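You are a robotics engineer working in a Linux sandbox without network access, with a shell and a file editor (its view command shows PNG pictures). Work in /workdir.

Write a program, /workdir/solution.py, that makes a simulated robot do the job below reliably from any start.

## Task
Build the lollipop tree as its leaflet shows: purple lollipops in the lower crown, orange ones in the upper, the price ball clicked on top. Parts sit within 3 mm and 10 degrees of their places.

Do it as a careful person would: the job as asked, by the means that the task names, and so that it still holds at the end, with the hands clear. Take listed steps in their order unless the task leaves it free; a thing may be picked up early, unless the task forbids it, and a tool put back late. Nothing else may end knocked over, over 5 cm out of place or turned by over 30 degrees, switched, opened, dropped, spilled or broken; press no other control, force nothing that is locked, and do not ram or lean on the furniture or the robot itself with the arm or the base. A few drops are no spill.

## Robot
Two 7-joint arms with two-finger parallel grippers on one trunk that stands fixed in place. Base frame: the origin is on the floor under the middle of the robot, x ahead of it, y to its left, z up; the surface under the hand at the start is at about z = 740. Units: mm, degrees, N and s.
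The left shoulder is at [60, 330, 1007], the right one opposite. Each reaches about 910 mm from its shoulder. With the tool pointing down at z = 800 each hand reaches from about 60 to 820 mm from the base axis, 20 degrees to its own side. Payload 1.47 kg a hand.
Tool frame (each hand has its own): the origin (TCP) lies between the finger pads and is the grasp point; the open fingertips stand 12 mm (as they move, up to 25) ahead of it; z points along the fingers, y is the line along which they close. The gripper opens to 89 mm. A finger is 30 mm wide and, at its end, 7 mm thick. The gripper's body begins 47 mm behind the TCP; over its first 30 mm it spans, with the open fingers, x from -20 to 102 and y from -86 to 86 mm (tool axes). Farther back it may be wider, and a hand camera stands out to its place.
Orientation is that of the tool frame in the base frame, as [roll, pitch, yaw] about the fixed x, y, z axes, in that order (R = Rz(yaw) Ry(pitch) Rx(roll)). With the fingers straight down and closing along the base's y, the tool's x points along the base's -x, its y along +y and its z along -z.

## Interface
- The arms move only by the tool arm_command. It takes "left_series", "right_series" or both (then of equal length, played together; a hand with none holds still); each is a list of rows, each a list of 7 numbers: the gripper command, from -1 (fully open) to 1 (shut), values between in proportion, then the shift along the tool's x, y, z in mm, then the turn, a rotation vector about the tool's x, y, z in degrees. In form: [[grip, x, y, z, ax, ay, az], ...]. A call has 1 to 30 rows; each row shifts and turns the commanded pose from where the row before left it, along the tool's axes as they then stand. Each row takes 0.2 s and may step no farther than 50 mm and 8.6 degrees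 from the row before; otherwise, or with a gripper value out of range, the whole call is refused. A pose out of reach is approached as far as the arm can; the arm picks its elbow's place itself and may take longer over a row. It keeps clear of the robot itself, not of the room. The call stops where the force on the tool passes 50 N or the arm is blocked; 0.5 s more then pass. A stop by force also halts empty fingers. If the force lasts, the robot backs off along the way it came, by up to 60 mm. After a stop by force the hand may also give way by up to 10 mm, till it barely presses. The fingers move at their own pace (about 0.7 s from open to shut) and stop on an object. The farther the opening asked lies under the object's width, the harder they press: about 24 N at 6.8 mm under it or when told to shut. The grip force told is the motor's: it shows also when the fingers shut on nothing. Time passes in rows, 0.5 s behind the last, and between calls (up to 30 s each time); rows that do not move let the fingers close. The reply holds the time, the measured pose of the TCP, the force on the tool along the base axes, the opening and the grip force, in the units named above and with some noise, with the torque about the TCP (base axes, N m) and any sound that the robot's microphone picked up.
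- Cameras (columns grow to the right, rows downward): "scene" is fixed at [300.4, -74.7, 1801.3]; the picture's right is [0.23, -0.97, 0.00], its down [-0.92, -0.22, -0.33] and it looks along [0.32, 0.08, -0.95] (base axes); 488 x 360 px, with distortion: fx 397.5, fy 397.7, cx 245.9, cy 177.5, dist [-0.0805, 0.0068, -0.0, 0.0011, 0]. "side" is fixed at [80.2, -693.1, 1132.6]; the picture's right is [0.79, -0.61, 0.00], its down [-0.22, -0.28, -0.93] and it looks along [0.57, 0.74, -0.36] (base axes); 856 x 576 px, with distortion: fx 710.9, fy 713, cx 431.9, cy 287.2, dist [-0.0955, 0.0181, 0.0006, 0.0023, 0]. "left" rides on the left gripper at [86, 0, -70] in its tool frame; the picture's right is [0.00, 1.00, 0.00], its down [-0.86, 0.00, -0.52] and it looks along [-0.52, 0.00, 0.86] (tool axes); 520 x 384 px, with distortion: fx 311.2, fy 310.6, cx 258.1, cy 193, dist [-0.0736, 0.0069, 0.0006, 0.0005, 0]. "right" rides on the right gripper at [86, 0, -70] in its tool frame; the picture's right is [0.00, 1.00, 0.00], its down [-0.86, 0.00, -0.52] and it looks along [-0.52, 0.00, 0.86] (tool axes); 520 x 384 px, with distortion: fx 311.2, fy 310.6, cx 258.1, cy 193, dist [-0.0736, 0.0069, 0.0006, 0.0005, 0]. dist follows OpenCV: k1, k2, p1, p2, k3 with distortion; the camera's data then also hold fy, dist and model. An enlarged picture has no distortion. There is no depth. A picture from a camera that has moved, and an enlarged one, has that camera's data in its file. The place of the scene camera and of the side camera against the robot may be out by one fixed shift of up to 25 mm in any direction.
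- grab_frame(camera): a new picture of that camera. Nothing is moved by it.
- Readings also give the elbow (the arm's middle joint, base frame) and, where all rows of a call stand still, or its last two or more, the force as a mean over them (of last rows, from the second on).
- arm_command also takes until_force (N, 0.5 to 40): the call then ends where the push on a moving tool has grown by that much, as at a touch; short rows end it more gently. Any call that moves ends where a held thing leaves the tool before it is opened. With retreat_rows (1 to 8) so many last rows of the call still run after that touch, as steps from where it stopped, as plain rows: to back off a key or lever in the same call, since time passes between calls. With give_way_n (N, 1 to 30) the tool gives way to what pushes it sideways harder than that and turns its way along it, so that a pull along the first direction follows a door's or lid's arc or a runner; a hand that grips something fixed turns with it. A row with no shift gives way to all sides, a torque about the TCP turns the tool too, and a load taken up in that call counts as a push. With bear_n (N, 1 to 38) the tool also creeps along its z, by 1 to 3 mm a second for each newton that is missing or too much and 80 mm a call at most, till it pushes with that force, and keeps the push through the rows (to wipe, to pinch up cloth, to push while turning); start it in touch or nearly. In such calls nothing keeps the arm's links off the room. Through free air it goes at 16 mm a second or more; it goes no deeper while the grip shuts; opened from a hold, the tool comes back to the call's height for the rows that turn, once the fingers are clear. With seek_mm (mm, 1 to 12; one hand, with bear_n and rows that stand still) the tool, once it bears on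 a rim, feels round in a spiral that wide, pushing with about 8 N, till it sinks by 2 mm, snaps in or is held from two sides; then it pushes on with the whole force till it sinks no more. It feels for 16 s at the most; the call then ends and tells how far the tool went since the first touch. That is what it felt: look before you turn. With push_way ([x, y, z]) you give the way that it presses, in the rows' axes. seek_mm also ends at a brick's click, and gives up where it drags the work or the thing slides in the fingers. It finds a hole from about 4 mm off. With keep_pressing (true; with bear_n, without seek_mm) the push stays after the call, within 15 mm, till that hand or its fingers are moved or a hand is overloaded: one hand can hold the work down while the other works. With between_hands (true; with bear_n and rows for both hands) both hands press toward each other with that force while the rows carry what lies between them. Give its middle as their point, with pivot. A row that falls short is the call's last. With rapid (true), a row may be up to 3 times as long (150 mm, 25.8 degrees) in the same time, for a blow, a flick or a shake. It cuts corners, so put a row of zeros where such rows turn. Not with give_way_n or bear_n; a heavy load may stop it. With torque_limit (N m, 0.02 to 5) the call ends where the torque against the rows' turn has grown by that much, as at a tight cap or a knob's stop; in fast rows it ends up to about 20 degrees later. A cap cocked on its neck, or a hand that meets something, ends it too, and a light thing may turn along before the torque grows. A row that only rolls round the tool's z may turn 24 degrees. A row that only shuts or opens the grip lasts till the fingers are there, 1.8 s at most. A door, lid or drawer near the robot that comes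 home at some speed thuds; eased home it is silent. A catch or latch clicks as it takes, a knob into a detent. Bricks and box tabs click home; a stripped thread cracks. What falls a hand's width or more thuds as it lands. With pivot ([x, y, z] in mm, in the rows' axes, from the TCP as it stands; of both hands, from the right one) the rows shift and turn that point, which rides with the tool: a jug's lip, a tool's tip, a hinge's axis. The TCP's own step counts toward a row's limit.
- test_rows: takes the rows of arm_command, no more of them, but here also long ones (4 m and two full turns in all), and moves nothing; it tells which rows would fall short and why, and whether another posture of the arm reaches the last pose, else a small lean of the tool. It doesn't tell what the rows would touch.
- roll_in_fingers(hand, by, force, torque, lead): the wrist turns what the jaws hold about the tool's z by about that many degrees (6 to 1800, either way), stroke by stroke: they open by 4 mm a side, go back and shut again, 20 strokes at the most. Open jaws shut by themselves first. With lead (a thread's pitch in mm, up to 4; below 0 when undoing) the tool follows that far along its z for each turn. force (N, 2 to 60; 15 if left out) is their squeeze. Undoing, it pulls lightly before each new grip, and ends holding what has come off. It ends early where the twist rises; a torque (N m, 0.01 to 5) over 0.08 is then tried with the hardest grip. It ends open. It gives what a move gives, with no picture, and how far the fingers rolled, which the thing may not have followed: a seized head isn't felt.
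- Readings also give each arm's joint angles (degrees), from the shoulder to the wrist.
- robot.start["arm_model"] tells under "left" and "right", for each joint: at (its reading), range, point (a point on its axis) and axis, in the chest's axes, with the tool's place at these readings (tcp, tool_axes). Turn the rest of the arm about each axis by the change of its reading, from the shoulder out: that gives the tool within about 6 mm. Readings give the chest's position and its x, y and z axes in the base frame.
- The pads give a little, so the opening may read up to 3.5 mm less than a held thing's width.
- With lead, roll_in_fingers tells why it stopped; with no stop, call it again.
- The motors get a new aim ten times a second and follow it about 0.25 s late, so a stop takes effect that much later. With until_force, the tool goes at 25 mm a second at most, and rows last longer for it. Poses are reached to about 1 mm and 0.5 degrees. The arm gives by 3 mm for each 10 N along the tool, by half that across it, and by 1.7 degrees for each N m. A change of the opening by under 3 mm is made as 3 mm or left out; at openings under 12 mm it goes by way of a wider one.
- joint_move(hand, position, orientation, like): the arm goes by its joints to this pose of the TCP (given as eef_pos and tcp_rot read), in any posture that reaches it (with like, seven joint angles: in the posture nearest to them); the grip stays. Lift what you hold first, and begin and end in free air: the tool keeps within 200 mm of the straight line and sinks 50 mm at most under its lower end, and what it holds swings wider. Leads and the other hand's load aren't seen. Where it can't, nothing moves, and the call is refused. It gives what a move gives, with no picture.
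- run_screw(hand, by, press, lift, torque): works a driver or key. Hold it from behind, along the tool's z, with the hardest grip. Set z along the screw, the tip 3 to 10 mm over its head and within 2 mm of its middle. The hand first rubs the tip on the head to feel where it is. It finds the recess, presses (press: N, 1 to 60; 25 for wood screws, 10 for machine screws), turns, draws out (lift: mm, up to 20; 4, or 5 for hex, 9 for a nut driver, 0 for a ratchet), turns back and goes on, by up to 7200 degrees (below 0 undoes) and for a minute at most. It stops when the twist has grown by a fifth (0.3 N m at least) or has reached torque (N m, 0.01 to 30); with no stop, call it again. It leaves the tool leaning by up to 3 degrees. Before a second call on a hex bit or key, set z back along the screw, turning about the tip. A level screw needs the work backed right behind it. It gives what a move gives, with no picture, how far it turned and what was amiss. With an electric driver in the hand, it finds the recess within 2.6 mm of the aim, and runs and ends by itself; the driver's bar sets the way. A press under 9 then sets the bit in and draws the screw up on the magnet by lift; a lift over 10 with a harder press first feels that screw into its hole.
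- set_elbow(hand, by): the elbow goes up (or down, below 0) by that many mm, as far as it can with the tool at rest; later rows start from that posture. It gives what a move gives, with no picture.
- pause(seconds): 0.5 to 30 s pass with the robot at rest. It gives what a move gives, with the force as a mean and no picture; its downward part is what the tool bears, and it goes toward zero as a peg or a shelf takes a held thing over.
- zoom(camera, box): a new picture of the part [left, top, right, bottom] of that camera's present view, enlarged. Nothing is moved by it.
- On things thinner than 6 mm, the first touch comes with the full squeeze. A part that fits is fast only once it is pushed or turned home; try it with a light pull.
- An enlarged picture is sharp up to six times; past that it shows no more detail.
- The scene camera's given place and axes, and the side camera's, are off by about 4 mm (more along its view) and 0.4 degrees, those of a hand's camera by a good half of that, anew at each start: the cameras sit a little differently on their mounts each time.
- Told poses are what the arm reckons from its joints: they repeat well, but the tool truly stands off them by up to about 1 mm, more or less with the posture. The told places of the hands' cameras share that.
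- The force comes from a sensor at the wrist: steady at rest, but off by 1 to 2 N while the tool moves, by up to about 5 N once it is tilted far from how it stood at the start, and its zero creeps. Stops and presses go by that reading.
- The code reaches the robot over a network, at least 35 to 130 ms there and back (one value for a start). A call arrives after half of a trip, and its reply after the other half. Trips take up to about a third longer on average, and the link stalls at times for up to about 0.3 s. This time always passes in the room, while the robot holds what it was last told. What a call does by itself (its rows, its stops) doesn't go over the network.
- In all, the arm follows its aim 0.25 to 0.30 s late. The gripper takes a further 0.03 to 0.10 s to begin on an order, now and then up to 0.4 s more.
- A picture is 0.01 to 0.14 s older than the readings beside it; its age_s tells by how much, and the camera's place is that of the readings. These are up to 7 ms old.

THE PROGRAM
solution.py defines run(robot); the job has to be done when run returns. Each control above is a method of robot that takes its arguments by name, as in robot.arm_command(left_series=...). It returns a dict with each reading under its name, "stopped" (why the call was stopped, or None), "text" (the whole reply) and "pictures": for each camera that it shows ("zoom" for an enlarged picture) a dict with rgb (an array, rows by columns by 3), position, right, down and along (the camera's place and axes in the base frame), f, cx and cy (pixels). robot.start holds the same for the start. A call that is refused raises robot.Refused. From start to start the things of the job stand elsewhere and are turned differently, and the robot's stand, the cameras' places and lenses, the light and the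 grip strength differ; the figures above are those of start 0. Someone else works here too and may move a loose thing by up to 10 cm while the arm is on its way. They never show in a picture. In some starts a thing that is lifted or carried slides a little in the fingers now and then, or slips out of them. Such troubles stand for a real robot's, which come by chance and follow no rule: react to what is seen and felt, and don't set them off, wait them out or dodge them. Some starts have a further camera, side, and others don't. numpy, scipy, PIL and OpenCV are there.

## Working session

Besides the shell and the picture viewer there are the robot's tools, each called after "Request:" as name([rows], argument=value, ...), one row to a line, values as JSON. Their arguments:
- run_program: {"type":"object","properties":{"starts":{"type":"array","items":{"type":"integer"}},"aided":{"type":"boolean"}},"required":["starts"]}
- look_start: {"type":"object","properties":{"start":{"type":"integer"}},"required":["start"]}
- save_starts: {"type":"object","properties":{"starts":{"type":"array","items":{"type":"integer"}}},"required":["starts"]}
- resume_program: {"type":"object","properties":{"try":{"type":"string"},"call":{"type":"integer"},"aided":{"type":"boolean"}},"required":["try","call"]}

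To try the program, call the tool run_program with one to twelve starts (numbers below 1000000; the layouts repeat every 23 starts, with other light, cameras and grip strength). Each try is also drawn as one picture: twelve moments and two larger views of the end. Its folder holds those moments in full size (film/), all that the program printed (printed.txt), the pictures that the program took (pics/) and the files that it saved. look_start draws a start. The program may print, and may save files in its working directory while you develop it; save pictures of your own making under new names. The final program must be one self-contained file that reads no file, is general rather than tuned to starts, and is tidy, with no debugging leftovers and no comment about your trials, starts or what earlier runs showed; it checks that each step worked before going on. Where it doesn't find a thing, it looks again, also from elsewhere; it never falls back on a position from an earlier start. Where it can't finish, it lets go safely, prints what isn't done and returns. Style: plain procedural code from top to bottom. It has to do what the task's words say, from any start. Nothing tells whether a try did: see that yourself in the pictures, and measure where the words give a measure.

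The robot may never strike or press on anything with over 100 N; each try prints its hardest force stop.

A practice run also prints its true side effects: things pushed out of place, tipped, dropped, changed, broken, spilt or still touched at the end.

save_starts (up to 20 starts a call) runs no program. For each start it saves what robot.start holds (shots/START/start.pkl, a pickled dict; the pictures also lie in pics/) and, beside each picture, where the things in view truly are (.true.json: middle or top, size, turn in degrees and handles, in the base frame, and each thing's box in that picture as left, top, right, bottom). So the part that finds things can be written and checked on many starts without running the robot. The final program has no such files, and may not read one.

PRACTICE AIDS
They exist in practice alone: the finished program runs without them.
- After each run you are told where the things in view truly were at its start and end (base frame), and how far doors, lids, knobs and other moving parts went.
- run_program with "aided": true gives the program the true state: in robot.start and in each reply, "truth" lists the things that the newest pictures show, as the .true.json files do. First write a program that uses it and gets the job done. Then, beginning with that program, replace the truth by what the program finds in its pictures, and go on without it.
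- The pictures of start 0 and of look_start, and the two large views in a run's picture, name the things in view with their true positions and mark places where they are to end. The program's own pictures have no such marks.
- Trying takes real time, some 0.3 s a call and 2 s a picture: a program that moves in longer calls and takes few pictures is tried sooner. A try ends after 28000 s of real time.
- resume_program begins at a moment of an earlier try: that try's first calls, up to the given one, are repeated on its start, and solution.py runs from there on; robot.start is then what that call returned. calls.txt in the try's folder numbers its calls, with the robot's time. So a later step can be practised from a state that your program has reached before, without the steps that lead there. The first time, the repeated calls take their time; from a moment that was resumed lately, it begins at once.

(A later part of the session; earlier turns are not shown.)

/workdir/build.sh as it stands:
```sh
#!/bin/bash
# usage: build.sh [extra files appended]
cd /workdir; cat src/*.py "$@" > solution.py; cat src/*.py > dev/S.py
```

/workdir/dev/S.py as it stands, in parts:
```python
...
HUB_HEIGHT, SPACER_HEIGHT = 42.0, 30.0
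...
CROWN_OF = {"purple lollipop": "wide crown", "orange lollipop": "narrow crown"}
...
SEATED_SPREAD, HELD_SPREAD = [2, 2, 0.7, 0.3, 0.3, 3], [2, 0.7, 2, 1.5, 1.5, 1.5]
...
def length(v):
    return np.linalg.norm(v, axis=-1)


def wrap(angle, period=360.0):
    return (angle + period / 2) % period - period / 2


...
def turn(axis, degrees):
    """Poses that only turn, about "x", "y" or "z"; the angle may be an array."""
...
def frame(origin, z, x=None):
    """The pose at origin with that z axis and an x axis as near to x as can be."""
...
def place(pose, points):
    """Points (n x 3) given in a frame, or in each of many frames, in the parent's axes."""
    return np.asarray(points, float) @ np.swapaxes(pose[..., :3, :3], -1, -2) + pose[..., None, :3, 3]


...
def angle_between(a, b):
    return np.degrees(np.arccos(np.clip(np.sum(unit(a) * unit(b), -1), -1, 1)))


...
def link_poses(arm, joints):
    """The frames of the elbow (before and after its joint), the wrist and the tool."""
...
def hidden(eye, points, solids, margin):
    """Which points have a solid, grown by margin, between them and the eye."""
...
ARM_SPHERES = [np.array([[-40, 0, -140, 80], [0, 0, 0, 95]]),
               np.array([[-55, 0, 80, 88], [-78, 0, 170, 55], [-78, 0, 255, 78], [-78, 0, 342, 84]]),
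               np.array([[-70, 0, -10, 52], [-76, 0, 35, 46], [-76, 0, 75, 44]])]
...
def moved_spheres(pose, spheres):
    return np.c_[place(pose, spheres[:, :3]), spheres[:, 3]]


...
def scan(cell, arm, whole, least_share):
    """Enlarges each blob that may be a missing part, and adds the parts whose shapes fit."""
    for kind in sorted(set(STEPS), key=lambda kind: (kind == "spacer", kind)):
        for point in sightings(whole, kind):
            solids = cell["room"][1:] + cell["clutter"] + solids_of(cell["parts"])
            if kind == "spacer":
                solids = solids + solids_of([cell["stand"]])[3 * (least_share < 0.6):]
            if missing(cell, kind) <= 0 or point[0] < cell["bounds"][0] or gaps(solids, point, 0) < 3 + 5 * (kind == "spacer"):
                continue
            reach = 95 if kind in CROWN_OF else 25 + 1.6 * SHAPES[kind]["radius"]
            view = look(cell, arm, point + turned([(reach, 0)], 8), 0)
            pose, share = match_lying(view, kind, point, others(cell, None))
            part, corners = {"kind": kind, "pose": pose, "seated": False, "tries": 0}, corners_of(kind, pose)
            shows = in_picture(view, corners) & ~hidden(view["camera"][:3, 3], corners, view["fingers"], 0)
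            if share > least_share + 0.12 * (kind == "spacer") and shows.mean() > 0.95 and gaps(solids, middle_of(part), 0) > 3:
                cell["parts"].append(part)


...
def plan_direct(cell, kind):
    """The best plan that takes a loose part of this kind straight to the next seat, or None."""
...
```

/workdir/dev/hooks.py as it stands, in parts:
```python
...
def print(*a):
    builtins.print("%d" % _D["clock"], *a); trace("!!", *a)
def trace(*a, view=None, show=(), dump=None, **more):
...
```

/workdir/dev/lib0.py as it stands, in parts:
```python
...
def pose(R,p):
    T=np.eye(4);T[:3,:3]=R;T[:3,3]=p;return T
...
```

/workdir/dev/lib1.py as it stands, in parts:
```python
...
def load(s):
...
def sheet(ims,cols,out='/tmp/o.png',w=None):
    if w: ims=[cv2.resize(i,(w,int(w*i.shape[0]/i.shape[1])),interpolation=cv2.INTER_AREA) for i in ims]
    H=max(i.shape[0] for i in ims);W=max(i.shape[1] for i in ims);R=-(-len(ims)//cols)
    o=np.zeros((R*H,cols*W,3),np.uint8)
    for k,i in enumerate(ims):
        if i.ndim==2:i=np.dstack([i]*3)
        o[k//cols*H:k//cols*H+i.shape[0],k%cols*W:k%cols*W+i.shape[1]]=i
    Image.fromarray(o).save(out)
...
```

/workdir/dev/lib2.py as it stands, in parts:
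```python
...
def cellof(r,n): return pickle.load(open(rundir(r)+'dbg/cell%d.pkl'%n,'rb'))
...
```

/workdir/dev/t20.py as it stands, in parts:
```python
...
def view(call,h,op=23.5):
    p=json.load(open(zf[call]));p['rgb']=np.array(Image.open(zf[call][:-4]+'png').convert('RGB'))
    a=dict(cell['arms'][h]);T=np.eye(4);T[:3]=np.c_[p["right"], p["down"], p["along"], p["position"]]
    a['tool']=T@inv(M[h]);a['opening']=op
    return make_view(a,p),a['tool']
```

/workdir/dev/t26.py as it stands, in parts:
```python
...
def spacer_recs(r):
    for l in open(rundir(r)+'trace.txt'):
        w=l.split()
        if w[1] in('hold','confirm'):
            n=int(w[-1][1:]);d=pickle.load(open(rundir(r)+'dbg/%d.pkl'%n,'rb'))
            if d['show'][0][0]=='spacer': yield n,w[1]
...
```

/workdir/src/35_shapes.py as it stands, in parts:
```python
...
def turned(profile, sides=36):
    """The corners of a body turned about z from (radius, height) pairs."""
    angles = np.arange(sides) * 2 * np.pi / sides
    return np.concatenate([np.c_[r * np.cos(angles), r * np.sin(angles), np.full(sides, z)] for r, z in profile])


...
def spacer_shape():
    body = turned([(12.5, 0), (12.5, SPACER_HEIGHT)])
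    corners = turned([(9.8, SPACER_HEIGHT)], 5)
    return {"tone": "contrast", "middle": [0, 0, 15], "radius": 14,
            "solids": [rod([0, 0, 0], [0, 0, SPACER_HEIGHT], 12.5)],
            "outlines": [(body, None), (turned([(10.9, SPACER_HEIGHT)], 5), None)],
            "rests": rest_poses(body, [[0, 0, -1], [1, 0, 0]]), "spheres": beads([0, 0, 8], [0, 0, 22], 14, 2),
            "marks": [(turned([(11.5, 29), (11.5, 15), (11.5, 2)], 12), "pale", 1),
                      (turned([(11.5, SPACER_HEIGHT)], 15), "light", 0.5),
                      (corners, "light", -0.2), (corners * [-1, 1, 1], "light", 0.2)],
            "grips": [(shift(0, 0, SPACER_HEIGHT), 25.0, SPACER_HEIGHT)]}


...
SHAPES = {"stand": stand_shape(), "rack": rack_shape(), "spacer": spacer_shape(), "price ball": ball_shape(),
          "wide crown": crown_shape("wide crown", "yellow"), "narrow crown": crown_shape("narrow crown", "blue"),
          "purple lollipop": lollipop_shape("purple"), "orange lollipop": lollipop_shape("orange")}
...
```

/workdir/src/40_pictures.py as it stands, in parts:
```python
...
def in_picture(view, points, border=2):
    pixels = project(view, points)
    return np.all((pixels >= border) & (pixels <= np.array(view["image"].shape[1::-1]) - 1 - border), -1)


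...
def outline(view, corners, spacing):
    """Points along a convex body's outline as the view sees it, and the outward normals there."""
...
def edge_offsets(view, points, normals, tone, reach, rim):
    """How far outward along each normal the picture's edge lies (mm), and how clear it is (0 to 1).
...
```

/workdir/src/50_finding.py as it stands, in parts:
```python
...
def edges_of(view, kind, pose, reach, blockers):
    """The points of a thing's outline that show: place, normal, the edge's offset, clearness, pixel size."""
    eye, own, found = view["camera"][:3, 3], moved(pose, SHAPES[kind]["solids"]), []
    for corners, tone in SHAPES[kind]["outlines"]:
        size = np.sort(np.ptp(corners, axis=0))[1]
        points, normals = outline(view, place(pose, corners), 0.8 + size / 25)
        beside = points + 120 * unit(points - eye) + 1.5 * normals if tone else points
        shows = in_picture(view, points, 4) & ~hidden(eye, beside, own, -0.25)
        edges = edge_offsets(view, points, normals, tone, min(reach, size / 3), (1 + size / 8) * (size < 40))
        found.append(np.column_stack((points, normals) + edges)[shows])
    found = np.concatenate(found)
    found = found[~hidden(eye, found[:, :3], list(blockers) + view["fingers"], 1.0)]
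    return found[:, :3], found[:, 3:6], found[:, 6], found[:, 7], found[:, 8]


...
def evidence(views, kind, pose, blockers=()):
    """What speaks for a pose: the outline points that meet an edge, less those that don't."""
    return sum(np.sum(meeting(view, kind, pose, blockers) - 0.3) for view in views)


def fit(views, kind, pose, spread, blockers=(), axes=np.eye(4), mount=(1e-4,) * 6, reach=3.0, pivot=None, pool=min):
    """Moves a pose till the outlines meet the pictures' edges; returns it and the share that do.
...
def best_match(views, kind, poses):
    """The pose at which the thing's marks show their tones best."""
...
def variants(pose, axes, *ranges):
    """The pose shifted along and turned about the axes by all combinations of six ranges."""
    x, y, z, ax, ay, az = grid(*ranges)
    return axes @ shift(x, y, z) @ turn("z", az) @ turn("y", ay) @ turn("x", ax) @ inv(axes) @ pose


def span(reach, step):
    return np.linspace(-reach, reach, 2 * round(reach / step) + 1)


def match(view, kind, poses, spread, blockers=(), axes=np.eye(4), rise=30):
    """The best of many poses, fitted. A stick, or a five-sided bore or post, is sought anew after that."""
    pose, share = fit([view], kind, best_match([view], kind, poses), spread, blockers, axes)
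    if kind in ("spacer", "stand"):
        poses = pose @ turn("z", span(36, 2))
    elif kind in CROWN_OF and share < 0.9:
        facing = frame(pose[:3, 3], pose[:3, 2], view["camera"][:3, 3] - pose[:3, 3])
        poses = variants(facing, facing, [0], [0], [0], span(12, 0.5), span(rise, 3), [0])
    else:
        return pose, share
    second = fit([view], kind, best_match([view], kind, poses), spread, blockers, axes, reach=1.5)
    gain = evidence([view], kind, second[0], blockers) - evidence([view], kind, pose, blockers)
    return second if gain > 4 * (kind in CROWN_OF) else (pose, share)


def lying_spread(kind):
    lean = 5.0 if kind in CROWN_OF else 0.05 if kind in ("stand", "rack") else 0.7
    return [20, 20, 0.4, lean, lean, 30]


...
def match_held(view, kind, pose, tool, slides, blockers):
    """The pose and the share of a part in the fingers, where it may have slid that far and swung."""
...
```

View /tmp/o.png

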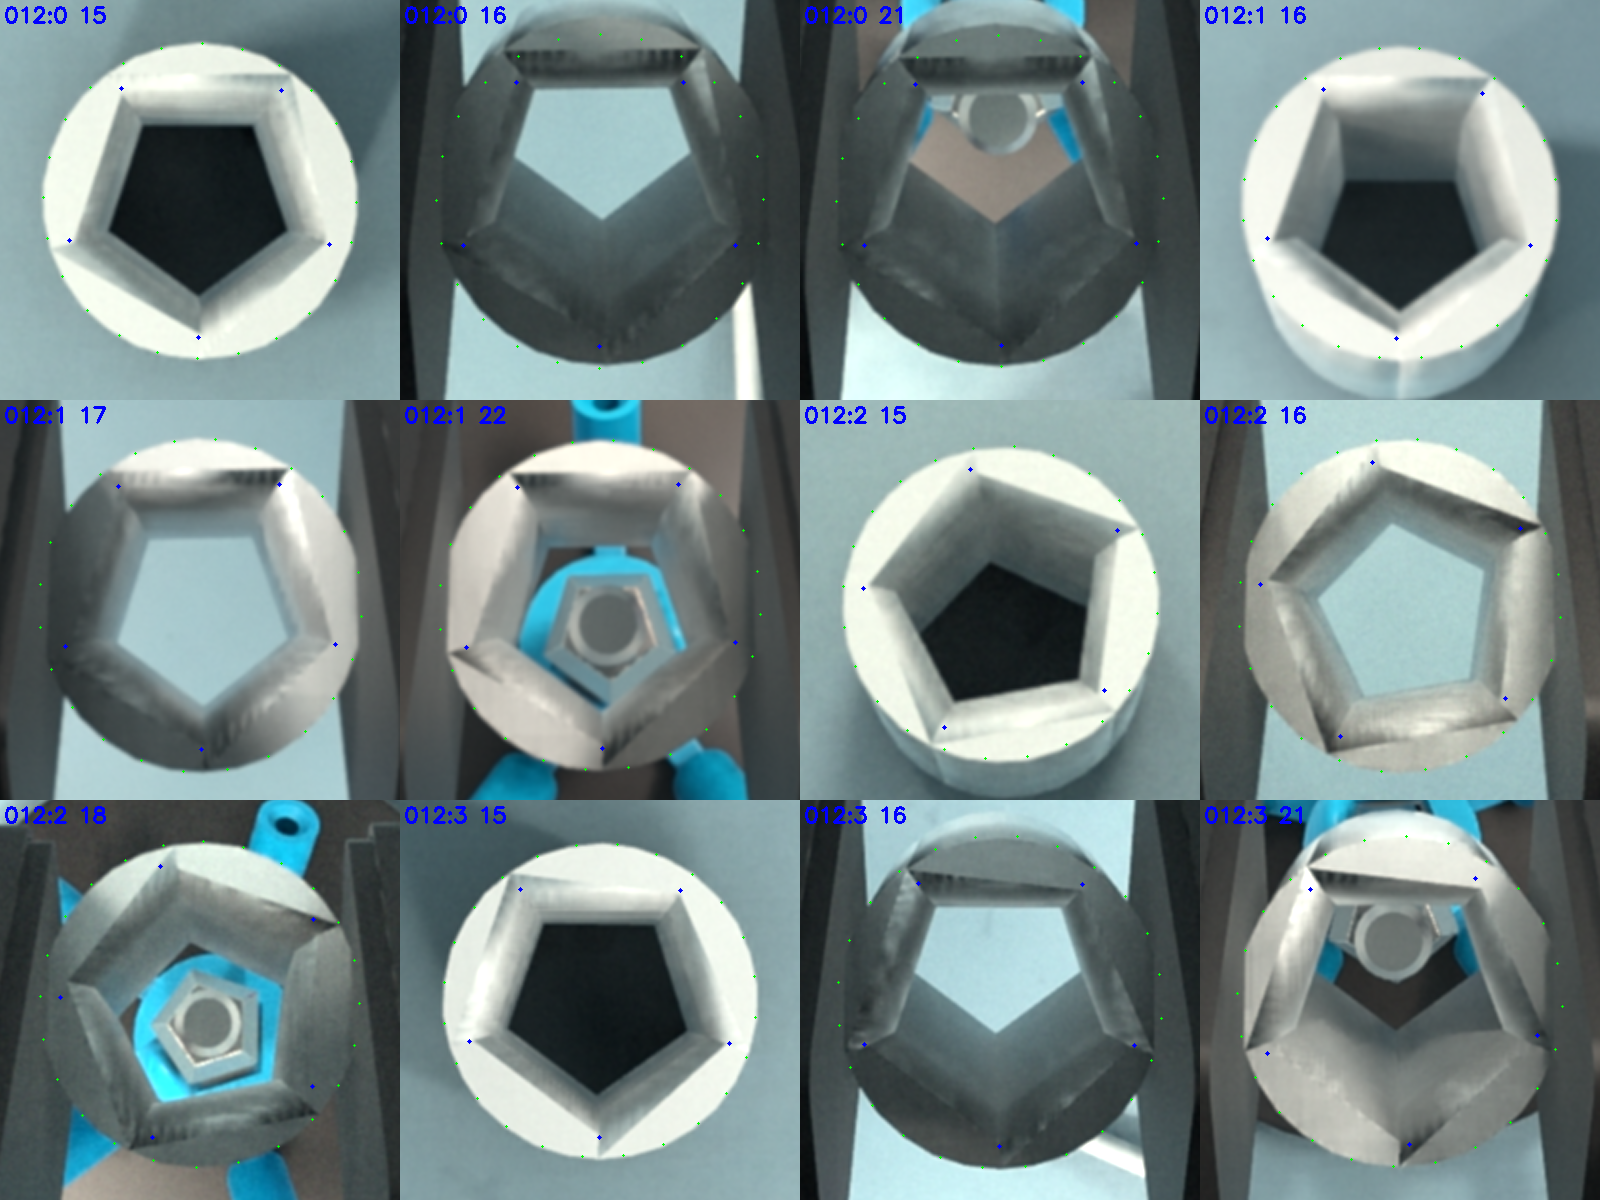

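```bash
cd /workdir && python3 - <<'E'
p='src/35_shapes.py';s=open(p).read()
s=s.replace('''            "outlines": [(body, None), (turned([(10.9, SPACER_HEIGHT)], 5), None)],
''','''            "outlines": [(body, None)], "bore": [turned([(8.6, z)], 5) for z in (3, SPACER_HEIGHT - 3)],
''')
open(p,'w').write(s)
p='src/50_finding.py';s=open(p).read()
s=s.replace('''    found = np.concatenate(found)
    found = found[~hidden(''','''    rims = [outline(view, place(pose, corners), 0.8) for corners in SHAPES[kind].get("bore", ())]
    for (points, normals), (_, walls) in zip(rims, rims[::-1]):
        shows = in_picture(view, points, 4) & np.all((points - eye) @ walls.T < -0.2, 1)
        found.append(np.column_stack((points, normals) + edge_offsets(view, points, normals, None, reach, 0))[shows])
    found = np.concatenate(found)
    found = found[~hidden(''')
open(p,'w').write(s)
E
./build.sh; cd dev; cat > t27.py <<'E'
from t26 import *
D=[(r,n,lab,rec(r,n)) for r in ['012:0','012:1','012:2','012:3'] for i,(n,lab) in enumerate(spacer_recs(r)) if i<5 or n>105]
for R,z in [(8.3,3),(8.45,3),(8.6,3),(8.75,3),(8.45,1.5),(8.45,4.5),(8.6,1.5)]:
    SHAPES['spacer']['bore']=[turned([(R,q)],5) for q in (z,30-z)];O=[];out='';sh=[]
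    for r,n,lab,d in D:
        v=d['views'][0];p=d['show'][0][1]
        if lab=='hold': p,s=fit([v],'spacer',p,HELD_SPREAD,axes=d['tool'])
        else: p,s=fit([v],'spacer',p,lying_spread('spacer'))
        P,N,o,c,px=edges_of(v,'spacer',p,.8,());L=place(inv(p),P);m=(length(L[:,:2])<10)&(c>.3)
        O+=[(zz>15,oo) for zz,oo in zip(L[m,2],o[m])]
        T=[t for t in d['truth'] if 'spacer' in t['name']];sh.append(s)
        out+=' %.1f'%wrap(np.degrees(np.arctan2(p[1,0],p[0,0]))-T[0]['yaw'],36)
    O=np.array(O);print(R,z,np.round([np.median(O[O[:,0]==k,1]) for k in(0,1)],2),'%.3f'%np.mean(sh),out)
E
python3 t27.py
```

```text
8.3 3 [0.1  0.05] 0.930  -0.6 -0.3 -0.9 -0.2 -0.7 -0.3 -0.9 0.2 0.7 -4.3 -0.6 2.0 5.5 6.1 6.5 0.0 -0.2 1.7 2.5 2.3 3.1 0.1 0.3 2.4 2.5 3.6
8.45 3 [0.02 0.02] 0.928  -0.6 -0.1 -0.7 -0.1 -0.6 -0.1 -0.5 0.2 0.7 -3.8 -0.4 1.2 4.3 4.8 5.2 -0.1 -0.3 1.6 2.2 2.3 3.0 0.1 0.2 2.6 2.7 3.9
8.6 3 [-0.05 -0.01] 0.926  -0.7 0.0 -0.6 -0.1 -0.6 -0.1 -0.5 0.1 0.6 -3.8 -0.3 1.0 4.1 4.4 4.7 -0.4 -0.5 1.5 2.2 2.2 3.0 0.1 0.3 2.7 3.1 3.7
8.75 3 [-0.12 -0.03] 0.922  -1.1 -0.1 -0.6 -0.1 -0.7 -0.1 -0.8 0.1 0.6 -3.8 0.2 1.7 5.7 5.7 5.7 -0.9 0.2 1.6 2.2 2.3 3.1 -0.3 0.1 2.8 3.1 3.9
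8.45 1.5 [0.07 0.05] 0.935  -0.6 -0.1 -0.8 -0.2 -0.8 -0.2 -0.8 -0.0 0.6 -4.0 -0.4 1.6 4.9 5.6 5.8 -0.2 -0.3 1.6 2.2 2.0 3.2 0.1 0.4 2.3 2.2 3.6
8.45 4.5 [-0.02  0.01] 0.927  -0.6 0.1 -0.7 -0.2 -0.5 0.1 -0.5 0.2 0.6 -3.6 -0.6 1.0 3.9 4.1 4.4 -0.3 -0.2 1.6 2.3 2.6 3.0 0.1 0.4 3.5 3.4 3.8
8.6 1.5 [-0.01  0.01] 0.934  -0.7 -0.2 -0.6 -0.2 -0.5 -0.2 -0.5 0.0 0.5 -4.0 -0.2 1.0 3.3 3.6 4.4 -0.3 -0.4 1.4 2.1 2.0 3.0 0.1 0.3 2.0 2.1 3.6
```

```bash
cd /workdir && python3 - <<'E'
p='src/35_shapes.py';s=open(p).read()
s=s.replace('for z in (3, SPACER_HEIGHT - 3)]','for z in (1.5, SPACER_HEIGHT - 1.5)]')
open(p,'w').write(s)
p='src/50_finding.py';s=open(p).read()
a=s.index('    if kind in ("spacer", "stand"):');b=s.index('    gain = evidence')
s=s[:a]+'''    if kind == "spacer":
        poses = max(pose @ turn("z", span(32, 8)), key=lambda one: evidence([view], kind, one, blockers))[None]
    elif kind == "stand":
        poses = pose @ turn("z", span(36, 2))
    elif kind in CROWN_OF and share < 0.9:
        facing = frame(pose[:3, 3], pose[:3, 2], view["camera"][:3, 3] - pose[:3, 3])
        poses = variants(facing, facing, [0], [0], [0], span(12, 0.5), span(rise, 3), [0])
    else:
        return pose, share
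    second = fit([view], kind, best_match([view], kind, poses), spread, blockers, axes, reach=1.5)
'''+s[b:]
open(p,'w').write(s)
E
./build.sh; cd dev; cat > t28.py <<'E'
from t26 import *
for r in ['012:0','012:1','012:2','012:3']:
    out=r
    for n,lab in spacer_recs(r):
        d=rec(r,n);v=d['views'][0];p=d['show'][0][1]
        if lab=='confirm':
            p,s=match(v,'spacer',(p@turn('z',25))[None],lying_spread('spacer'));dy=inv(d['show'][0][1])@p;hold=None
        else:
            if hold is None: hold=inv(d['tool'])@d['prior']@dy
            p,s=match_held(v,'spacer',d['tool']@hold,d['tool'],(0,5),());hold=inv(d['tool'])@p
        T=[t for t in d['truth'] if 'spacer' in t['name']]
        out+=' %s%.1f/%d'%(lab[0],wrap(np.degrees(np.arctan2(p[1,0],p[0,0]))-T[0]['yaw'],72),s*100)
    print(out)
E
python3 t28.py
```

```text
012:0 c35.4/100 h-29.3/88 h34.4/99 h35.2/97 h34.7/61
012:1 c35.8/100 h35.8/99 h34.3/97 h-31.8/98 h-32.4/58
012:2 c35.8/99 h35.7/99 h-33.9/99 h-34.6/99 h-35.3/99 h-35.5/96 h-35.4/99 h-35.9/100 h-35.9/97 h-35.9/99 h-34.4/99 h-35.6/99 h-32.7/98 h-35.5/99 h-35.4/98 h-35.1/99 h-34.5/99 h-34.3/99 h-35.8/99 h-34.1/99 h-34.8/98 h-30.7/75 h-35.2/99 h-35.8/100 h35.7/99 h35.9/98 h-35.8/99 h-35.8/99 h28.9/95 h-33.6/100 h-35.4/98 c-11.7/79 c35.6/100 h35.9/99 h-35.3/99 h-35.8/98 h-35.6/62
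012:3 c-35.9/100 h-35.8/94 h35.6/98 h35.7/98 h30.0/67
```

```bash
cd /workdir && sed -i 's/turn("z", span(32, 8)), key/turn("z", span(36, 2)), key/' src/50_finding.py && ./build.sh && cd dev && time python3 t28.py
```

```text
012:0 c35.4/100 h35.4/91 h35.3/98 h33.1/97 h32.4/62
012:1 c35.8/100 h35.8/99 h33.1/98 h-34.5/98 h31.4/70
012:2 c35.8/99 h34.3/99 h-34.6/100 h-35.0/99 h-35.4/99 h-34.3/97 h34.9/99 h-35.4/99 h-35.5/97 h-33.8/99 h-35.9/99 h35.6/99 h-33.4/98 h35.2/99 h-33.7/99 h-34.8/99 h-35.0/99 h-34.6/99 h-35.6/99 h-35.2/99 h-35.3/98 h32.9/75 h21.6/86 h21.3/78 h26.9/84 h-33.4/80 h-35.7/99 h-33.6/98 h30.5/98 h33.7/100 h-34.4/98 c-11.7/79 c35.6/100 h-35.8/99 h-35.2/99 h-35.7/99 h32.9/63
012:3 c-35.9/100 h33.9/93 h34.5/100 h34.2/98 h-31.4/62
real	0m11.535s
user	0m11.599s
sys	0m0.136s
```

```bash
cd /workdir && sed -i 's/turn("z", span(36, 2)), key/turn("z", span(36, 4)), key/; s/return second if gain > 4 \* (kind in CROWN_OF) else (pose, share)/return second if gain > 4 * (kind != "stand") and second[1] > share else (pose, share)/' src/50_finding.py && ./build.sh && cd dev && time python3 t28.py
```

```text
012:0 c35.4/100 h34.3/90 h34.6/99 h35.3/97 h34.8/60
012:1 c35.8/100 h35.8/99 h33.0/98 h-34.5/98 h-34.8/70
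012:2 c35.8/99 h35.7/99 h-33.9/99 h-34.6/99 h-35.1/99 h-35.4/96 h-35.3/99 h-35.9/100 h-35.8/97 h-35.9/99 h-34.4/99 h-35.6/99 h-32.7/98 h-34.5/99 h-34.9/97 h-35.4/99 h-34.7/99 h-34.4/98 h-35.5/98 h-34.1/99 h-34.8/98 h-30.6/74 h34.8/85 h34.6/81 h34.7/78 h35.4/81 h35.9/78 h-35.9/80 h35.5/99 h-35.4/100 h35.7/98 c-19.1/84 c35.6/100 h32.3/99 h34.3/98 h34.7/99 h35.3/62
012:3 c-35.9/100 h-35.8/94 h35.7/98 h35.7/98 h34.1/66
real	0m8.496s
user	0m8.579s
sys	0m0.116s
```

```bash
cd /workdir/dev && awk -F/ '$1>=301 && $1<=340' ../runs/012_start2/trace.txt | cut -c1-170; python3 - <<'E'
from lib2 import *
for n in (259,265):
    c=cellof('012:2',n);print(c['arms']['left']['joints'],c['arms']['right']['joints'])
    p=plan_direct(c,'narrow crown');print(p['cost'],p['joints'].round(),p['path'][0][:3,3].round(),p['arm']['tool'][:3,3])
E
```

```text
301/248  anchor left wide crown 0.87 [0.0 -0.9 0.3] 1.10 #118
301/249  anchor right wide crown 0.80 [0.6 0.5 0.0] 1.49 #119
301/249  seat seen 0.99 [-0.3 0.1 0.3] 0.06 #120
301/251  TRUTH [575.0 59.0 817.0] 0 off [0.4 0.3 -0.1]
301/251 PLAN narrow crown l c1.0 at [409  54] w12/24 a4 sk-0 o[34. 34.] roll-0
308/255 confirm narrow crown 0.93 [-0.3 0.1 0.2] #121
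314/257 confirm narrow crown 0.93 [0.1 -0.1 0.1] #122
319/259 confirm narrow crown 0.92 [0.1 0.0 0.1] #123
319/259 !! the narrow crown can't be gripped as planned
319/259 PLAN narrow crown l c3.3 at [409  54] w12/24 a4 sk-0 o[34. 34.] roll-0
326/261 confirm narrow crown 0.92 [0.0 0.0 0.0] #124
331/263 confirm narrow crown 0.92 [-0.0 0.0 0.0] #125
336/265 confirm narrow crown 0.92 [0.1 0.1 -0.0] #126
336/265 !! the narrow crown can't be gripped as planned
336/265 PLAN narrow crown l c6.3 at [409  54] w12/24 a4 sk-0 o[34. 34.] roll-0
[-20.2  -0.2  59.4 132.    2.6  51.7  26.2] [-52.2 -25.3  -4.9 125.   15.1  91.   57.3]
3.2691569645490866 [ 95.  -0. -56. 132.   2.  52.  27.] [381.  60. 878.] [381.4  60.6 878.2]
[-20.2  -0.2  59.3 132.    2.5  51.7  26.3] [-52.2 -25.3  -4.9 125.   15.1  91.   57.3]
6.26623198591726 [ 97.  -0. -58. 132.   2.  52.  27.] [381.  60. 879.] [381.4  60.5 878.1]
```

```bash
cd /workdir/dev && awk -F/ '$1>=552 && $1<=590' ../runs/012_start1/trace.txt | grep -v anchor | cut -c1-220; sed -n '455,470p' ../runs/012_start1/calls.txt; grep -h REFUSED ../runs/012_*/trace.txt | cut -c1-200
```

```text
552/448  seat seen 0.92 [-0.1 -2.7 -1.1] 5.70 #235
552/450  TRUTH [542.0 9.0 805.0] 39 off [-1.5 2.6 0.5]
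552/450 PLAN purple lollipop l c14.3 at [751 300] w24/36 a-82 sk-20 o[-8. 19.] roll10
556/453 confirm purple lollipop 0.96 [1.8 3.3 -0.0] #236
556/453 pick l c8.0 at [753 303] w24/30 a-82 sk-0 o[-8. 19.] roll12
568/459 hold 0.93 [0.6 0.7 -1.5] 0.54 #237
568/459 seat 3.01 [-14.4 22.8 45.5 135.5 127.0 50.3 156.0]
568/459 REFUSED left [-5.5 50.8 5.3 58.9 8.2 67.7 6.5] [-27.2 23.3 42.5 102.8 62.4 61.7 93.0]
568/459 REFUSED left [-5.5 50.8 5.3 58.9 8.2 67.7 6.5] [-23.7 34.9 33.4 99.0 59.8 62.8 84.0]
568/459 REFUSED left [-5.5 50.8 5.3 58.9 8.2 67.7 6.5] [-49.2 14.7 62.8 103.7 60.7 67.3 102.0]
572/460 REFUSED left [-6.8 32.1 5.5 55.7 8.7 89.4 9.7] [-67.4 32.5 105.6 139.4 121.2 25.1 162.0]
572/460 REFUSED left [-6.8 32.1 5.5 55.7 8.7 89.4 9.7] [-32.9 18.6 48.8 95.4 62.2 72.5 96.0]
572/460 !! the left arm finds no clear way
572/460 seat 3.64 [29.9 15.8 0.2 137.3 130.5 61.8 165.0]
577/461 REFUSED left [10.3 -7.1 -4.6 118.5 65.3 86.5 92.9] [85.1 -52.0 -54.5 160.2 115.9 16.6 162.0]
580/462   < joint_move stopped (left hand): the arm was blocked (forearm on something outside); the commanded pose is now the measured one 
580/462 !! stopped (left hand): the arm was blocked (forearm on something outside); the commanded pose is now the measured one
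580/462 seat 3.64 [29.9 15.8 0.2 137.3 130.5 61.8 165.0]
582/464 hold 0.58 [0.7 -0.5 -0.3] 0.99 #238
582/466  sight 0.74 [1.6 -1.7 -1.1] 0.57 0.56 #241
582/466  miss [-7.0 -2.5 27.8] 28.77
584/468 hold 0.61 [0.6 0.1 -0.1] 0.10 #242
584/470  sight 0.86 [0.7 -0.3 -1.5] 0.67 0.68 #245
584/470  miss [1.9 -0.1 0.2] 1.87
585/472 hold 0.54 [-0.2 0.3 -0.1] 0.07 #246
585/473 hold 0.65 [-0.4 0.4 0.3] 0.34 #247
585/475  sight 0.88 [0.4 -0.1 -1.3] 0.76 0.73 #250
585/475  miss [0.7 0.3 -0.5] 0.92
455 561.4 s arm_command
456 564.8 s arm_command
457 565.9 s arm_command
458 568.3 s arm_command
459 568.4 s zoom
460 572.7 s joint_move
461 577.4 s joint_move
462 580.3 s joint_move
463 582.3 s joint_move
464 582.3 s zoom
465 582.6 s zoom
466 582.7 s zoom
467 584.5 s arm_command
468 584.5 s zoom
469 584.8 s zoom
470 585.0 s zoom
226/176 REFUSED right [9.0 50.2 6.3 61.7 0.0 57.6 -35.4] [2.5 49.9 10.1 57.3 30.4 82.4 30.0]
304/235 REFUSED left [-19.8 -21.7 -2.4 154.7 12.4 51.2 64.2] [0.9 33.2 1.4 111.5 107.3 64.1 -111.0]
568/459 REFUSED left [-5.5 50.8 5.3 58.9 8.2 67.7 6.5] [-27.2 23.3 42.5 102.8 62.4 61.7 93.0]
568/459 REFUSED left [-5.5 50.8 5.3 58.9 8.2 67.7 6.5] [-23.7 34.9 33.4 99.0 59.8 62.8 84.0]
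568/459 REFUSED left [-5.5 50.8 5.3 58.9 8.2 67.7 6.5] [-49.2 14.7 62.8 103.7 60.7 67.3 102.0]
572/460 REFUSED left [-6.8 32.1 5.5 55.7 8.7 89.4 9.7] [-67.4 32.5 105.6 139.4 121.2 25.1 162.0]
572/460 REFUSED left [-6.8 32.1 5.5 55.7 8.7 89.4 9.7] [-32.9 18.6 48.8 95.4 62.2 72.5 96.0]
577/461 REFUSED left [10.3 -7.1 -4.6 118.5 65.3 86.5 92.9] [85.1 -52.0 -54.5 160.2 115.9 16.6 162.0]
115/94 REFUSED left [-30.0 25.6 11.1 107.1 20.9 88.9 -152.1] [49.0 44.3 -7.4 62.7 -35.4 99.6 123.0]
157/133 REFUSED left [66.2 33.3 -39.3 43.6 -24.0 134.0 109.1] [7.6 44.8 6.0 60.4 34.3 100.6 -123.0]
227/178 REFUSED right [12.9 55.4 -0.5 58.7 8.7 40.7 -17.4] [16.0 50.3 17.5 62.9 51.8 63.6 81.0]
```

```bash
cd /workdir && cat > solution.py <<'E'
def run(robot):
    print(robot.start["text"])
    robot.grab_frame(camera="scene"); robot.grab_frame(camera="right")
E
```

```text
(no output)
```

Request:
resume_program(try="012_start1", call=462, aided=true)

```text
start 1: the program ran to its end; ended at 577 s after 2 calls; force stops 0; side effects: lolly purple is still touched; picture: runs/014_start1/film.png
truly, at the start (base frame, mm): black tree stand middle [575.0, -40.0, 817.0], turned -90.0 degrees; wide crown middle [687.0, 142.0, 761.0], turned 98.0 degrees; lollipop middle [387.0, 100.0, 748.0], turned 143.0 degrees; lollipop middle [718.0, 294.0, 748.0], turned 103.0 degrees; lollipop middle [406.0, 329.0, 748.0], turned -45.0 degrees; lollipop middle [417.0, -27.0, 748.0], turned 50.0 degrees; lollipop middle [731.0, -128.0, 748.0], turned 1.0 degrees; narrow crown middle [362.0, -129.0, 761.0], turned 79.0 degrees; lollipop middle [421.0, 135.0, 748.0], turned -162.0 degrees; lollipop middle [484.0, 321.0, 748.0], turned 152.0 degrees; lollipop middle [640.0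, -178.0, 748.0], turned 34.0 degrees; lollipop middle [472.0, -465.0, 748.0], turned 87.0 degrees; lollipop middle [651.0, -277.0, 748.0], turned -61.0 degrees; white spacer middle [550.0, 422.0, 755.0], turned 68.0 degrees; red price ball middle [444.0, -109.0, 764.0], turned -175.0 degrees; wooden lollipop rack middle [540.0, 205.0, 756.0], turned -90.0 degrees
truly, at the end (base frame, mm): black tree stand middle [575.0, -40.0, 817.0], turned -90.0 degrees; wide crown middle [578.0, -37.0, 781.0], turned 52.0 degrees; lollipop middle [542.0, 9.0, 805.0], turned -120.0 degrees; lollipop middle [426.0, 42.0, 1175.0], turned 158.0 degrees; lollipop middle [612.0, 6.0, 805.0], turned 36.0 degrees; lollipop middle [631.0, -61.0, 805.0], turned 8.0 degrees; lollipop middle [573.0, -99.0, 805.0], turned 85.0 degrees; narrow crown middle [577.0, -43.0, 853.0], turned 126.0 degrees; lollipop middle [421.0, 135.0, 748.0], turned -162.0 degrees; lollipop middle [484.0, 321.0, 748.0], turned 152.0 degrees; lollipop middle [640.0, -178.0, 748.0], turned 34.0 degrees; lollipop middle [472.0, -465.0, 748.0], turned 87.0 degrees; lollipop middle [651.0, -277.0, 748.0], turned -61.0 degrees; white spacer middle [575.0, -40.0, 817.0], turned -163.0 degrees; red price ball middle [575.0, -40.0, 906.0], turned -177.0 degrees; thick gum packet middle [541.0, -553.0, 758.0], turned 0.0 degrees
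clock: 576.6
left_eef_pos: [386.4, 69.3, 1162.3]
left_tcp_rot: [-101.8, 21.2, 173.5]
left_contact_force: [0.3, -2.6, -0.5]
left_moment: [0.01, 0.03, -0.09]
left_gripper_width: 23.5
left_finger_force: 28.3
left_joint angles: [40.4, -30.4, -27.5, 138.9, 71.7, 68.2, 140.3]
left_elbow: [-7.0, 419.0, 1283.0]
right_eef_pos: [280.2, -548.9, 1067.3]
right_tcp_rot: [-180.0, 19.9, -115.0]
right_contact_force: [-0.5, -0.3, 0.2]
right_moment: [0.05, -0.08, -0.04]
right_gripper_width: 88.8
right_finger_force: 0.0
right_joint angles: [-52.5, -25.3, -4.4, 124.9, 15.0, 90.9, 57.5]
right_elbow: [8.8, -271.1, 1293.9]
the left forearm leant on something, up to 58 N
chest position: [0.2, 0.0, 1007.0]
chest axes: [[1.0, 0.0, 0.0], [0.0, 1.0, 0.0], [0.0, 0.0, 1.0]]
hardest press of base, trunk or arm so far: 57 N
stops so far: 1
stopped (left hand): the arm was blocked (forearm on something outside); the commanded pose is now the measured one
```

```bash
cd /workdir && cat runs/014_start1/printed.txt | cut -c1-200; ls runs/014_start1/pics | tail
```

```text
clock: 576.6
left_eef_pos: [386.4, 69.3, 1162.3]
left_tcp_rot: [-101.8, 21.2, 173.5]
left_contact_force: [0.3, -2.6, -0.5]
left_moment: [0.01, 0.03, -0.09]
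left_gripper_width: 23.5
left_finger_force: 28.3
left_joint angles: [40.4, -30.4, -27.5, 138.9, 71.7, 68.2, 140.3]
left_elbow: [-7.0, 419.0, 1283.0]
right_eef_pos: [280.2, -548.9, 1067.3]
right_tcp_rot: [-180.0, 19.9, -115.0]
right_contact_force: [-0.5, -0.3, 0.2]
right_moment: [0.05, -0.08, -0.04]
right_gripper_width: 88.8
right_finger_force: 0.0
right_joint angles: [-52.5, -25.3, -4.4, 124.9, 15.0, 90.9, 57.5]
right_elbow: [8.8, -271.1, 1293.9]
the left forearm leant on something, up to 58 N
chest position: [0.2, 0.0, 1007.0]
chest axes: [[1.0, 0.0, 0.0], [0.0, 1.0, 0.0], [0.0, 0.0, 1.0]]
hardest press of base, trunk or arm so far: 57 N
stops so far: 1
stopped (left hand): the arm was blocked (forearm on something outside); the commanded pose is now the measured one
509_scene.json
509_scene.png
510_right.json
510_right.png
```

```bash
cd /workdir/dev && python3 - <<'E'
from lib2 import *
c=cellof('012:1',450);arm=c['arms']['left'];q=np.array([40.4, -30.4, -27.5, 138.9, 71.7, 68.2, 140.3])
print(c['bounds'])
for p,s in zip(link_poses(arm,q),ARM_SPHERES): print(moved_spheres(p,s).round())
print([p[:3,3].round() for p in link_poses(arm,q)])
ims=[cv2.resize(cv2.imread('../runs/014_start1/pics/509_scene.png'),None,fx=1.6,fy=1.6)]
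fs=sorted(glob.glob('../runs/014_start1/film/*'));print(fs)
for f in fs[-2:]: ims.append(cv2.resize(cv2.imread(f),ims[0].shape[1::-1]))
sheet(ims,2)
E
```

```text
(np.float64(348.0), np.float64(999.0), np.float64(-847.0), np.float64(542.0))
[[  12.  378. 1145.   80.]
 [  -6.  418. 1283.   95.]]
[[  86.  397. 1305.   88.]
 [ 174.  369. 1294.   55.]
 [ 248.  340. 1263.   78.]
 [ 323.  310. 1233.   84.]]
[[ 390.  321. 1212.   52.]
 [ 395.  277. 1202.   46.]
 [ 393.  238. 1194.   44.]]
[array([  -6.,  418., 1283.]), array([  -6.,  418., 1283.]), array([ 323.,  310., 1232.]), array([ 387.,   69., 1162.])]
['../runs/014_start1/film/00_0s.png', '../runs/014_start1/film/01_23s.png', '../runs/014_start1/film/02_53s.png', '../runs/014_start1/film/03_77s.png', '../runs/014_start1/film/04_105s.png', '../runs/014_start1/film/05_135s.png', '../runs/014_start1/film/06_181s.png', '../runs/014_start1/film/07_231s.png', '../runs/014_start1/film/08_292s.png', '../runs/014_start1/film/09_366s.png', '../runs/014_start1/film/10_493s.png', '../runs/014_start1/film/11_577s.png']
```

View /workdir/runs/014_start1/film.png

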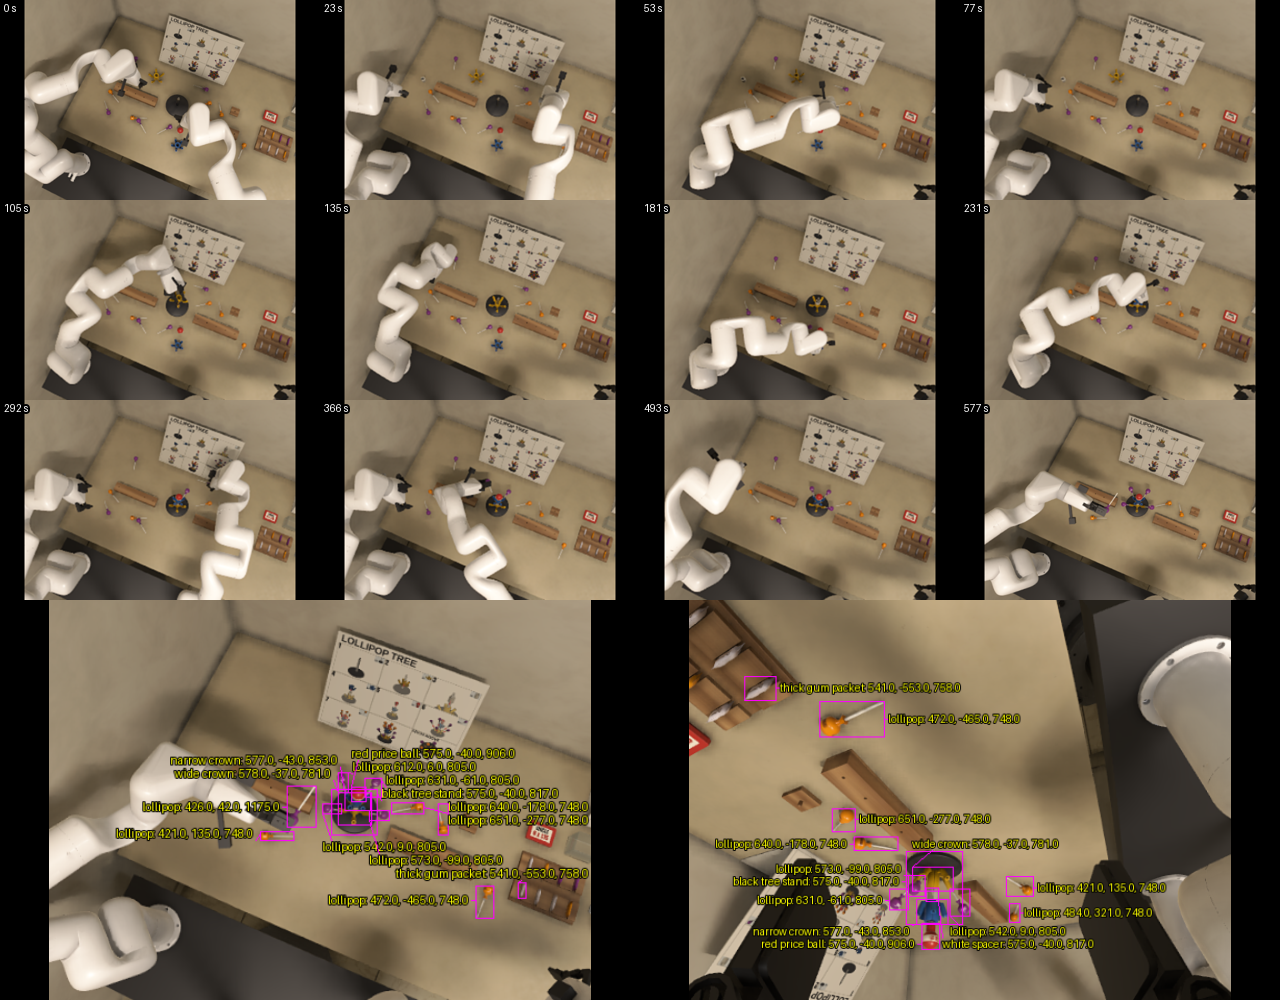

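```bash
cd /workdir && cat > /tmp/x.py <<'E'

import pickle
def run(robot):
    c=pickle.load(open('/workdir/runs/012_start1/dbg/cell450.pkl','rb')) if 0 else None
    arm={"shoulder":np.array(SH),"upper":np.array(U),"fore":np.array(F),"hand":np.array(H),"signs":np.array(SG)}
    def go(q):
        t=link_poses(arm,q)[3]
        try:
            r=robot.joint_move(hand="left",position=t[:3,3].tolist(),orientation=Rotation.from_matrix(t[:3,:3]).as_euler("xyz",degrees=True).tolist(),like=list(map(float,q)))
            print("ok",np.round(q),np.round(r["left_joint angles"]),t[:3,3].round(),r["stopped"]);return True
        except robot.Refused as e: print("REF",np.round(q),t[:3,3].round(),e);return False
    a=np.array([-5.5,50.8,5.3,58.9,8.2,67.7,6.5]);b=np.array([-27.2,23.3,42.5,102.8,62.4,61.7,93.0])
    go(b)
    for f in (.75,.5,.25):
        if go(a+f*(b-a)): break
    go(b);go(a)
    a2=np.array([-6.8,32.1,5.5,55.7,8.7,89.4,9.7]);b=np.array([-32.9,18.6,48.8,95.4,62.2,72.5,96.0])
    go(a2);go(b)
    for f in (.75,.5,.25):
        if go(a2+f*(b-a2)): break
    go(b);go(a2)
E
cd dev; python3 - <<'E' >> /tmp/x.py
from lib2 import *
a=cellof('012:1',450)['arms']['left']
for n,k in zip(('SH','U','F','H','SG'),('shoulder','upper','fore','hand','signs')): print(n,'=',a[k].tolist())
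E
cd ..; ./build.sh /tmp/x.py
```

```text
(no output)
```

Request:
resume_program(try="012_start1", call=459)

```text
start 1: the program ran to its end; ended at 576 s after 9 calls; force stops 0; side effects: lolly purple is still touched; picture: runs/015_start1/film.png
truly, at the start (base frame, mm): black tree stand middle [575.0, -40.0, 817.0], turned -90.0 degrees; wide crown middle [687.0, 142.0, 761.0], turned 98.0 degrees; lollipop middle [387.0, 100.0, 748.0], turned 143.0 degrees; lollipop middle [718.0, 294.0, 748.0], turned 103.0 degrees; lollipop middle [406.0, 329.0, 748.0], turned -45.0 degrees; lollipop middle [417.0, -27.0, 748.0], turned 50.0 degrees; lollipop middle [731.0, -128.0, 748.0], turned 1.0 degrees; narrow crown middle [362.0, -129.0, 761.0], turned 79.0 degrees; lollipop middle [421.0, 135.0, 748.0], turned -162.0 degrees; lollipop middle [484.0, 321.0, 748.0], turned 152.0 degrees; lollipop middle [640.0, -178.0, 748.0], turned 34.0 degrees; lollipop middle [472.0, -465.0, 748.0], turned 87.0 degrees; lollipop middle [651.0, -277.0, 748.0], turned -61.0 degrees; white spacer middle [550.0, 422.0, 755.0], turned 68.0 degrees; red price ball middle [444.0, -109.0, 764.0], turned -175.0 degrees; wooden lollipop rack middle [540.0, 205.0, 756.0], turned -90.0 degrees
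truly, at the end (base frame, mm): black tree stand middle [575.0, -40.0, 817.0], turned -90.0 degrees; wide crown middle [578.0, -37.0, 781.0], turned 52.0 degrees; lollipop middle [542.0, 9.0, 805.0], turned -120.0 degrees; lollipop middle [587.0, -1.0, 1187.0], turned 163.0 degrees; lollipop middle [612.0, 6.0, 805.0], turned 36.0 degrees; lollipop middle [631.0, -61.0, 805.0], turned 8.0 degrees; lollipop middle [573.0, -99.0, 805.0], turned 85.0 degrees; narrow crown middle [577.0, -43.0, 853.0], turned 126.0 degrees; lollipop middle [421.0, 135.0, 748.0], turned -162.0 degrees; lollipop middle [484.0, 321.0, 748.0], turned 152.0 degrees; lollipop middle [640.0, -178.0, 748.0], turned 34.0 degrees; lollipop middle [472.0, -465.0, 748.0], turned 87.0 degrees; lollipop middle [651.0, -277.0, 748.0], turned -61.0 degrees; white spacer middle [575.0, -40.0, 817.0], turned -163.0 degrees; red price ball middle [575.0, -40.0, 906.0], turned -177.0 degrees; thick gum packet middle [541.0, -553.0, 758.0], turned 0.0 degrees
REF [-27.  23.  42. 103.  62.  62.  93.] [ 600.   45. 1042.] it found no way there; nothing moved
ok [-22.  30.  33.  92.  49.  63.  71.] [-21.  30.  32.  92.  49.  64.  71.] [ 651.  102. 1005.] None
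ok [-27.  23.  42. 103.  62.  62.  93.] [-26.  22.  40. 103.  64.  62.  92.] [ 600.   45. 1042.] None
REF [-6. 51.  5. 59.  8. 68.  6.] [758. 318. 872.] it found no way there; nothing moved
REF [-7. 32.  6. 56.  9. 89. 10.] [ 688.  320. 1081.] it found no way there; nothing moved
ok [-33.  19.  49.  95.  62.  72.  96.] [-31.  18.  46.  96.  63.  73.  95.] [ 577.   35. 1153.] None
ok [-26.  22.  38.  85.  49.  77.  74.] [-26.  22.  37.  85.  49.  77.  74.] [ 612.   92. 1132.] None
ok [-33.  19.  49.  95.  62.  72.  96.] [-32.  18.  47.  95.  63.  73.  96.] [ 577.   35. 1153.] None
REF [-7. 32.  6. 56.  9. 89. 10.] [ 688.  320. 1081.] it found no way there; nothing moved
```

```bash
cd /workdir/dev && python3 - <<'E'
from lib2 import *
import re
from scipy.spatial.transform import Slerp
c=cellof('012:1',450)
L=[]
for f in glob.glob('../runs/01[012]_*/trace.txt'):
    for l in open(f):
        if 'REFUSED' in l:
            m=re.findall(r'\[(.*?)\]',l)
            if len(m)==2: L.append(('R',l.split()[2],*[np.array(x.split(),float) for x in m]))
a=np.array([-5.5,50.8,5.3,58.9,8.2,67.7,6.5]);b=np.array([-27.2,23.3,42.5,102.8,62.4,61.7,93.0])
L+=[('ok','left',a,a+.75*(b-a)),('ok','left',np.array([-6.8,32.1,5.5,55.7,8.7,89.4,9.7]),np.array([10.3,-7.1,-4.6,118.5,65.3,86.5,92.9])),('ok','left',np.array([40.4,-30.4,-27.5,138.9,71.7,68.2,140.3]),np.array([29.9,15.8,0.2,137.3,130.5,61.8,165.0]))]
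for k,h,a,b in L:
    T=link_poses(c['arms'][h],np.linspace(a,b,41))[3];R=Rotation.from_matrix(T[:,:3,:3]);S=Slerp([0,1],R[[0,-1]])(np.linspace(0,1,41));P=T[:,:3,3]
    up=T[:,2,:3]
    print(k,h,'dq',np.abs(b-a).max().round(),'rot %.0f'%np.degrees((R[0].inv()*R[-1]).magnitude()),'dev %.0f'%np.degrees((S.inv()*R).magnitude().max()),'tilt %.0f %.0f'%(angle_between(up[0],up[-1]),angle_between(up[0],up).max()),'z %.0f'%angle_between(T[0,:3,2],T[-1,:3,2]),'stray %.0f'%length(P-np.linspace(P[0],P[-1],41)).max(),'sink %.0f'%(min(P[0,2],P[-1,2])-P[:,2].min()),P[0].round(),P[-1].round())
E
```

```text
R left dq 275.0 rot 156 dev 176 tilt 0 82 z 93 stray 76 sink 4 [455. 367. 861.] [574.  51. 961.]
R left dq 232.0 rot 130 dev 178 tilt 0 73 z 81 stray 64 sink 1 [ 443.  119. 1215.] [585.  68. 963.]
R right dq 98.0 rot 126 dev 16 tilt 86 86 z 59 stray 34 sink 1 [ 828. -143.  871.] [629. 146. 967.]
R left dq 86.0 rot 116 dev 16 tilt 75 75 z 57 stray 21 sink 0 [758. 318. 872.] [ 600.   45. 1042.]
R left dq 78.0 rot 116 dev 13 tilt 75 75 z 57 stray 22 sink 2 [758. 318. 872.] [631.  94. 947.]
R left dq 96.0 rot 116 dev 20 tilt 75 75 z 57 stray 39 sink 0 [758. 318. 872.] [ 569.   62. 1132.]
R left dq 152.0 rot 131 dev 176 tilt 87 103 z 69 stray 128 sink 0 [ 688.  320. 1081.] [ 435.  -37. 1014.]
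R left dq 86.0 rot 109 dev 15 tilt 78 78 z 62 stray 25 sink 2 [ 688.  320. 1081.] [ 577.   35. 1153.]
R left dq 75.0 rot 130 dev 25 tilt 113 113 z 31 stray 125 sink 0 [ 447.   72. 1126.] [ 354.   44. 1004.]
R right dq 65.0 rot 86 dev 5 tilt 49 49 z 37 stray 15 sink 0 [ 764. -155.  872.] [684. -98. 925.]
R left dq 175.0 rot 136 dev 29 tilt 88 88 z 69 stray 14 sink 0 [354. 413. 873.] [666. 126. 880.]
ok left dq 65.0 rot 90 dev 9 tilt 60 60 z 47 stray 14 sink 0 [758. 318. 872.] [ 651.  102. 1005.]
ok left dq 83.0 rot 107 dev 10 tilt 73 73 z 56 stray 33 sink 0 [ 688.  320. 1081.] [ 447.   72. 1126.]
ok left dq 59.0 rot 81 dev 4 tilt 75 75 z 19 stray 41 sink 0 [ 387.   69. 1162.] [460. -62. 894.]
```

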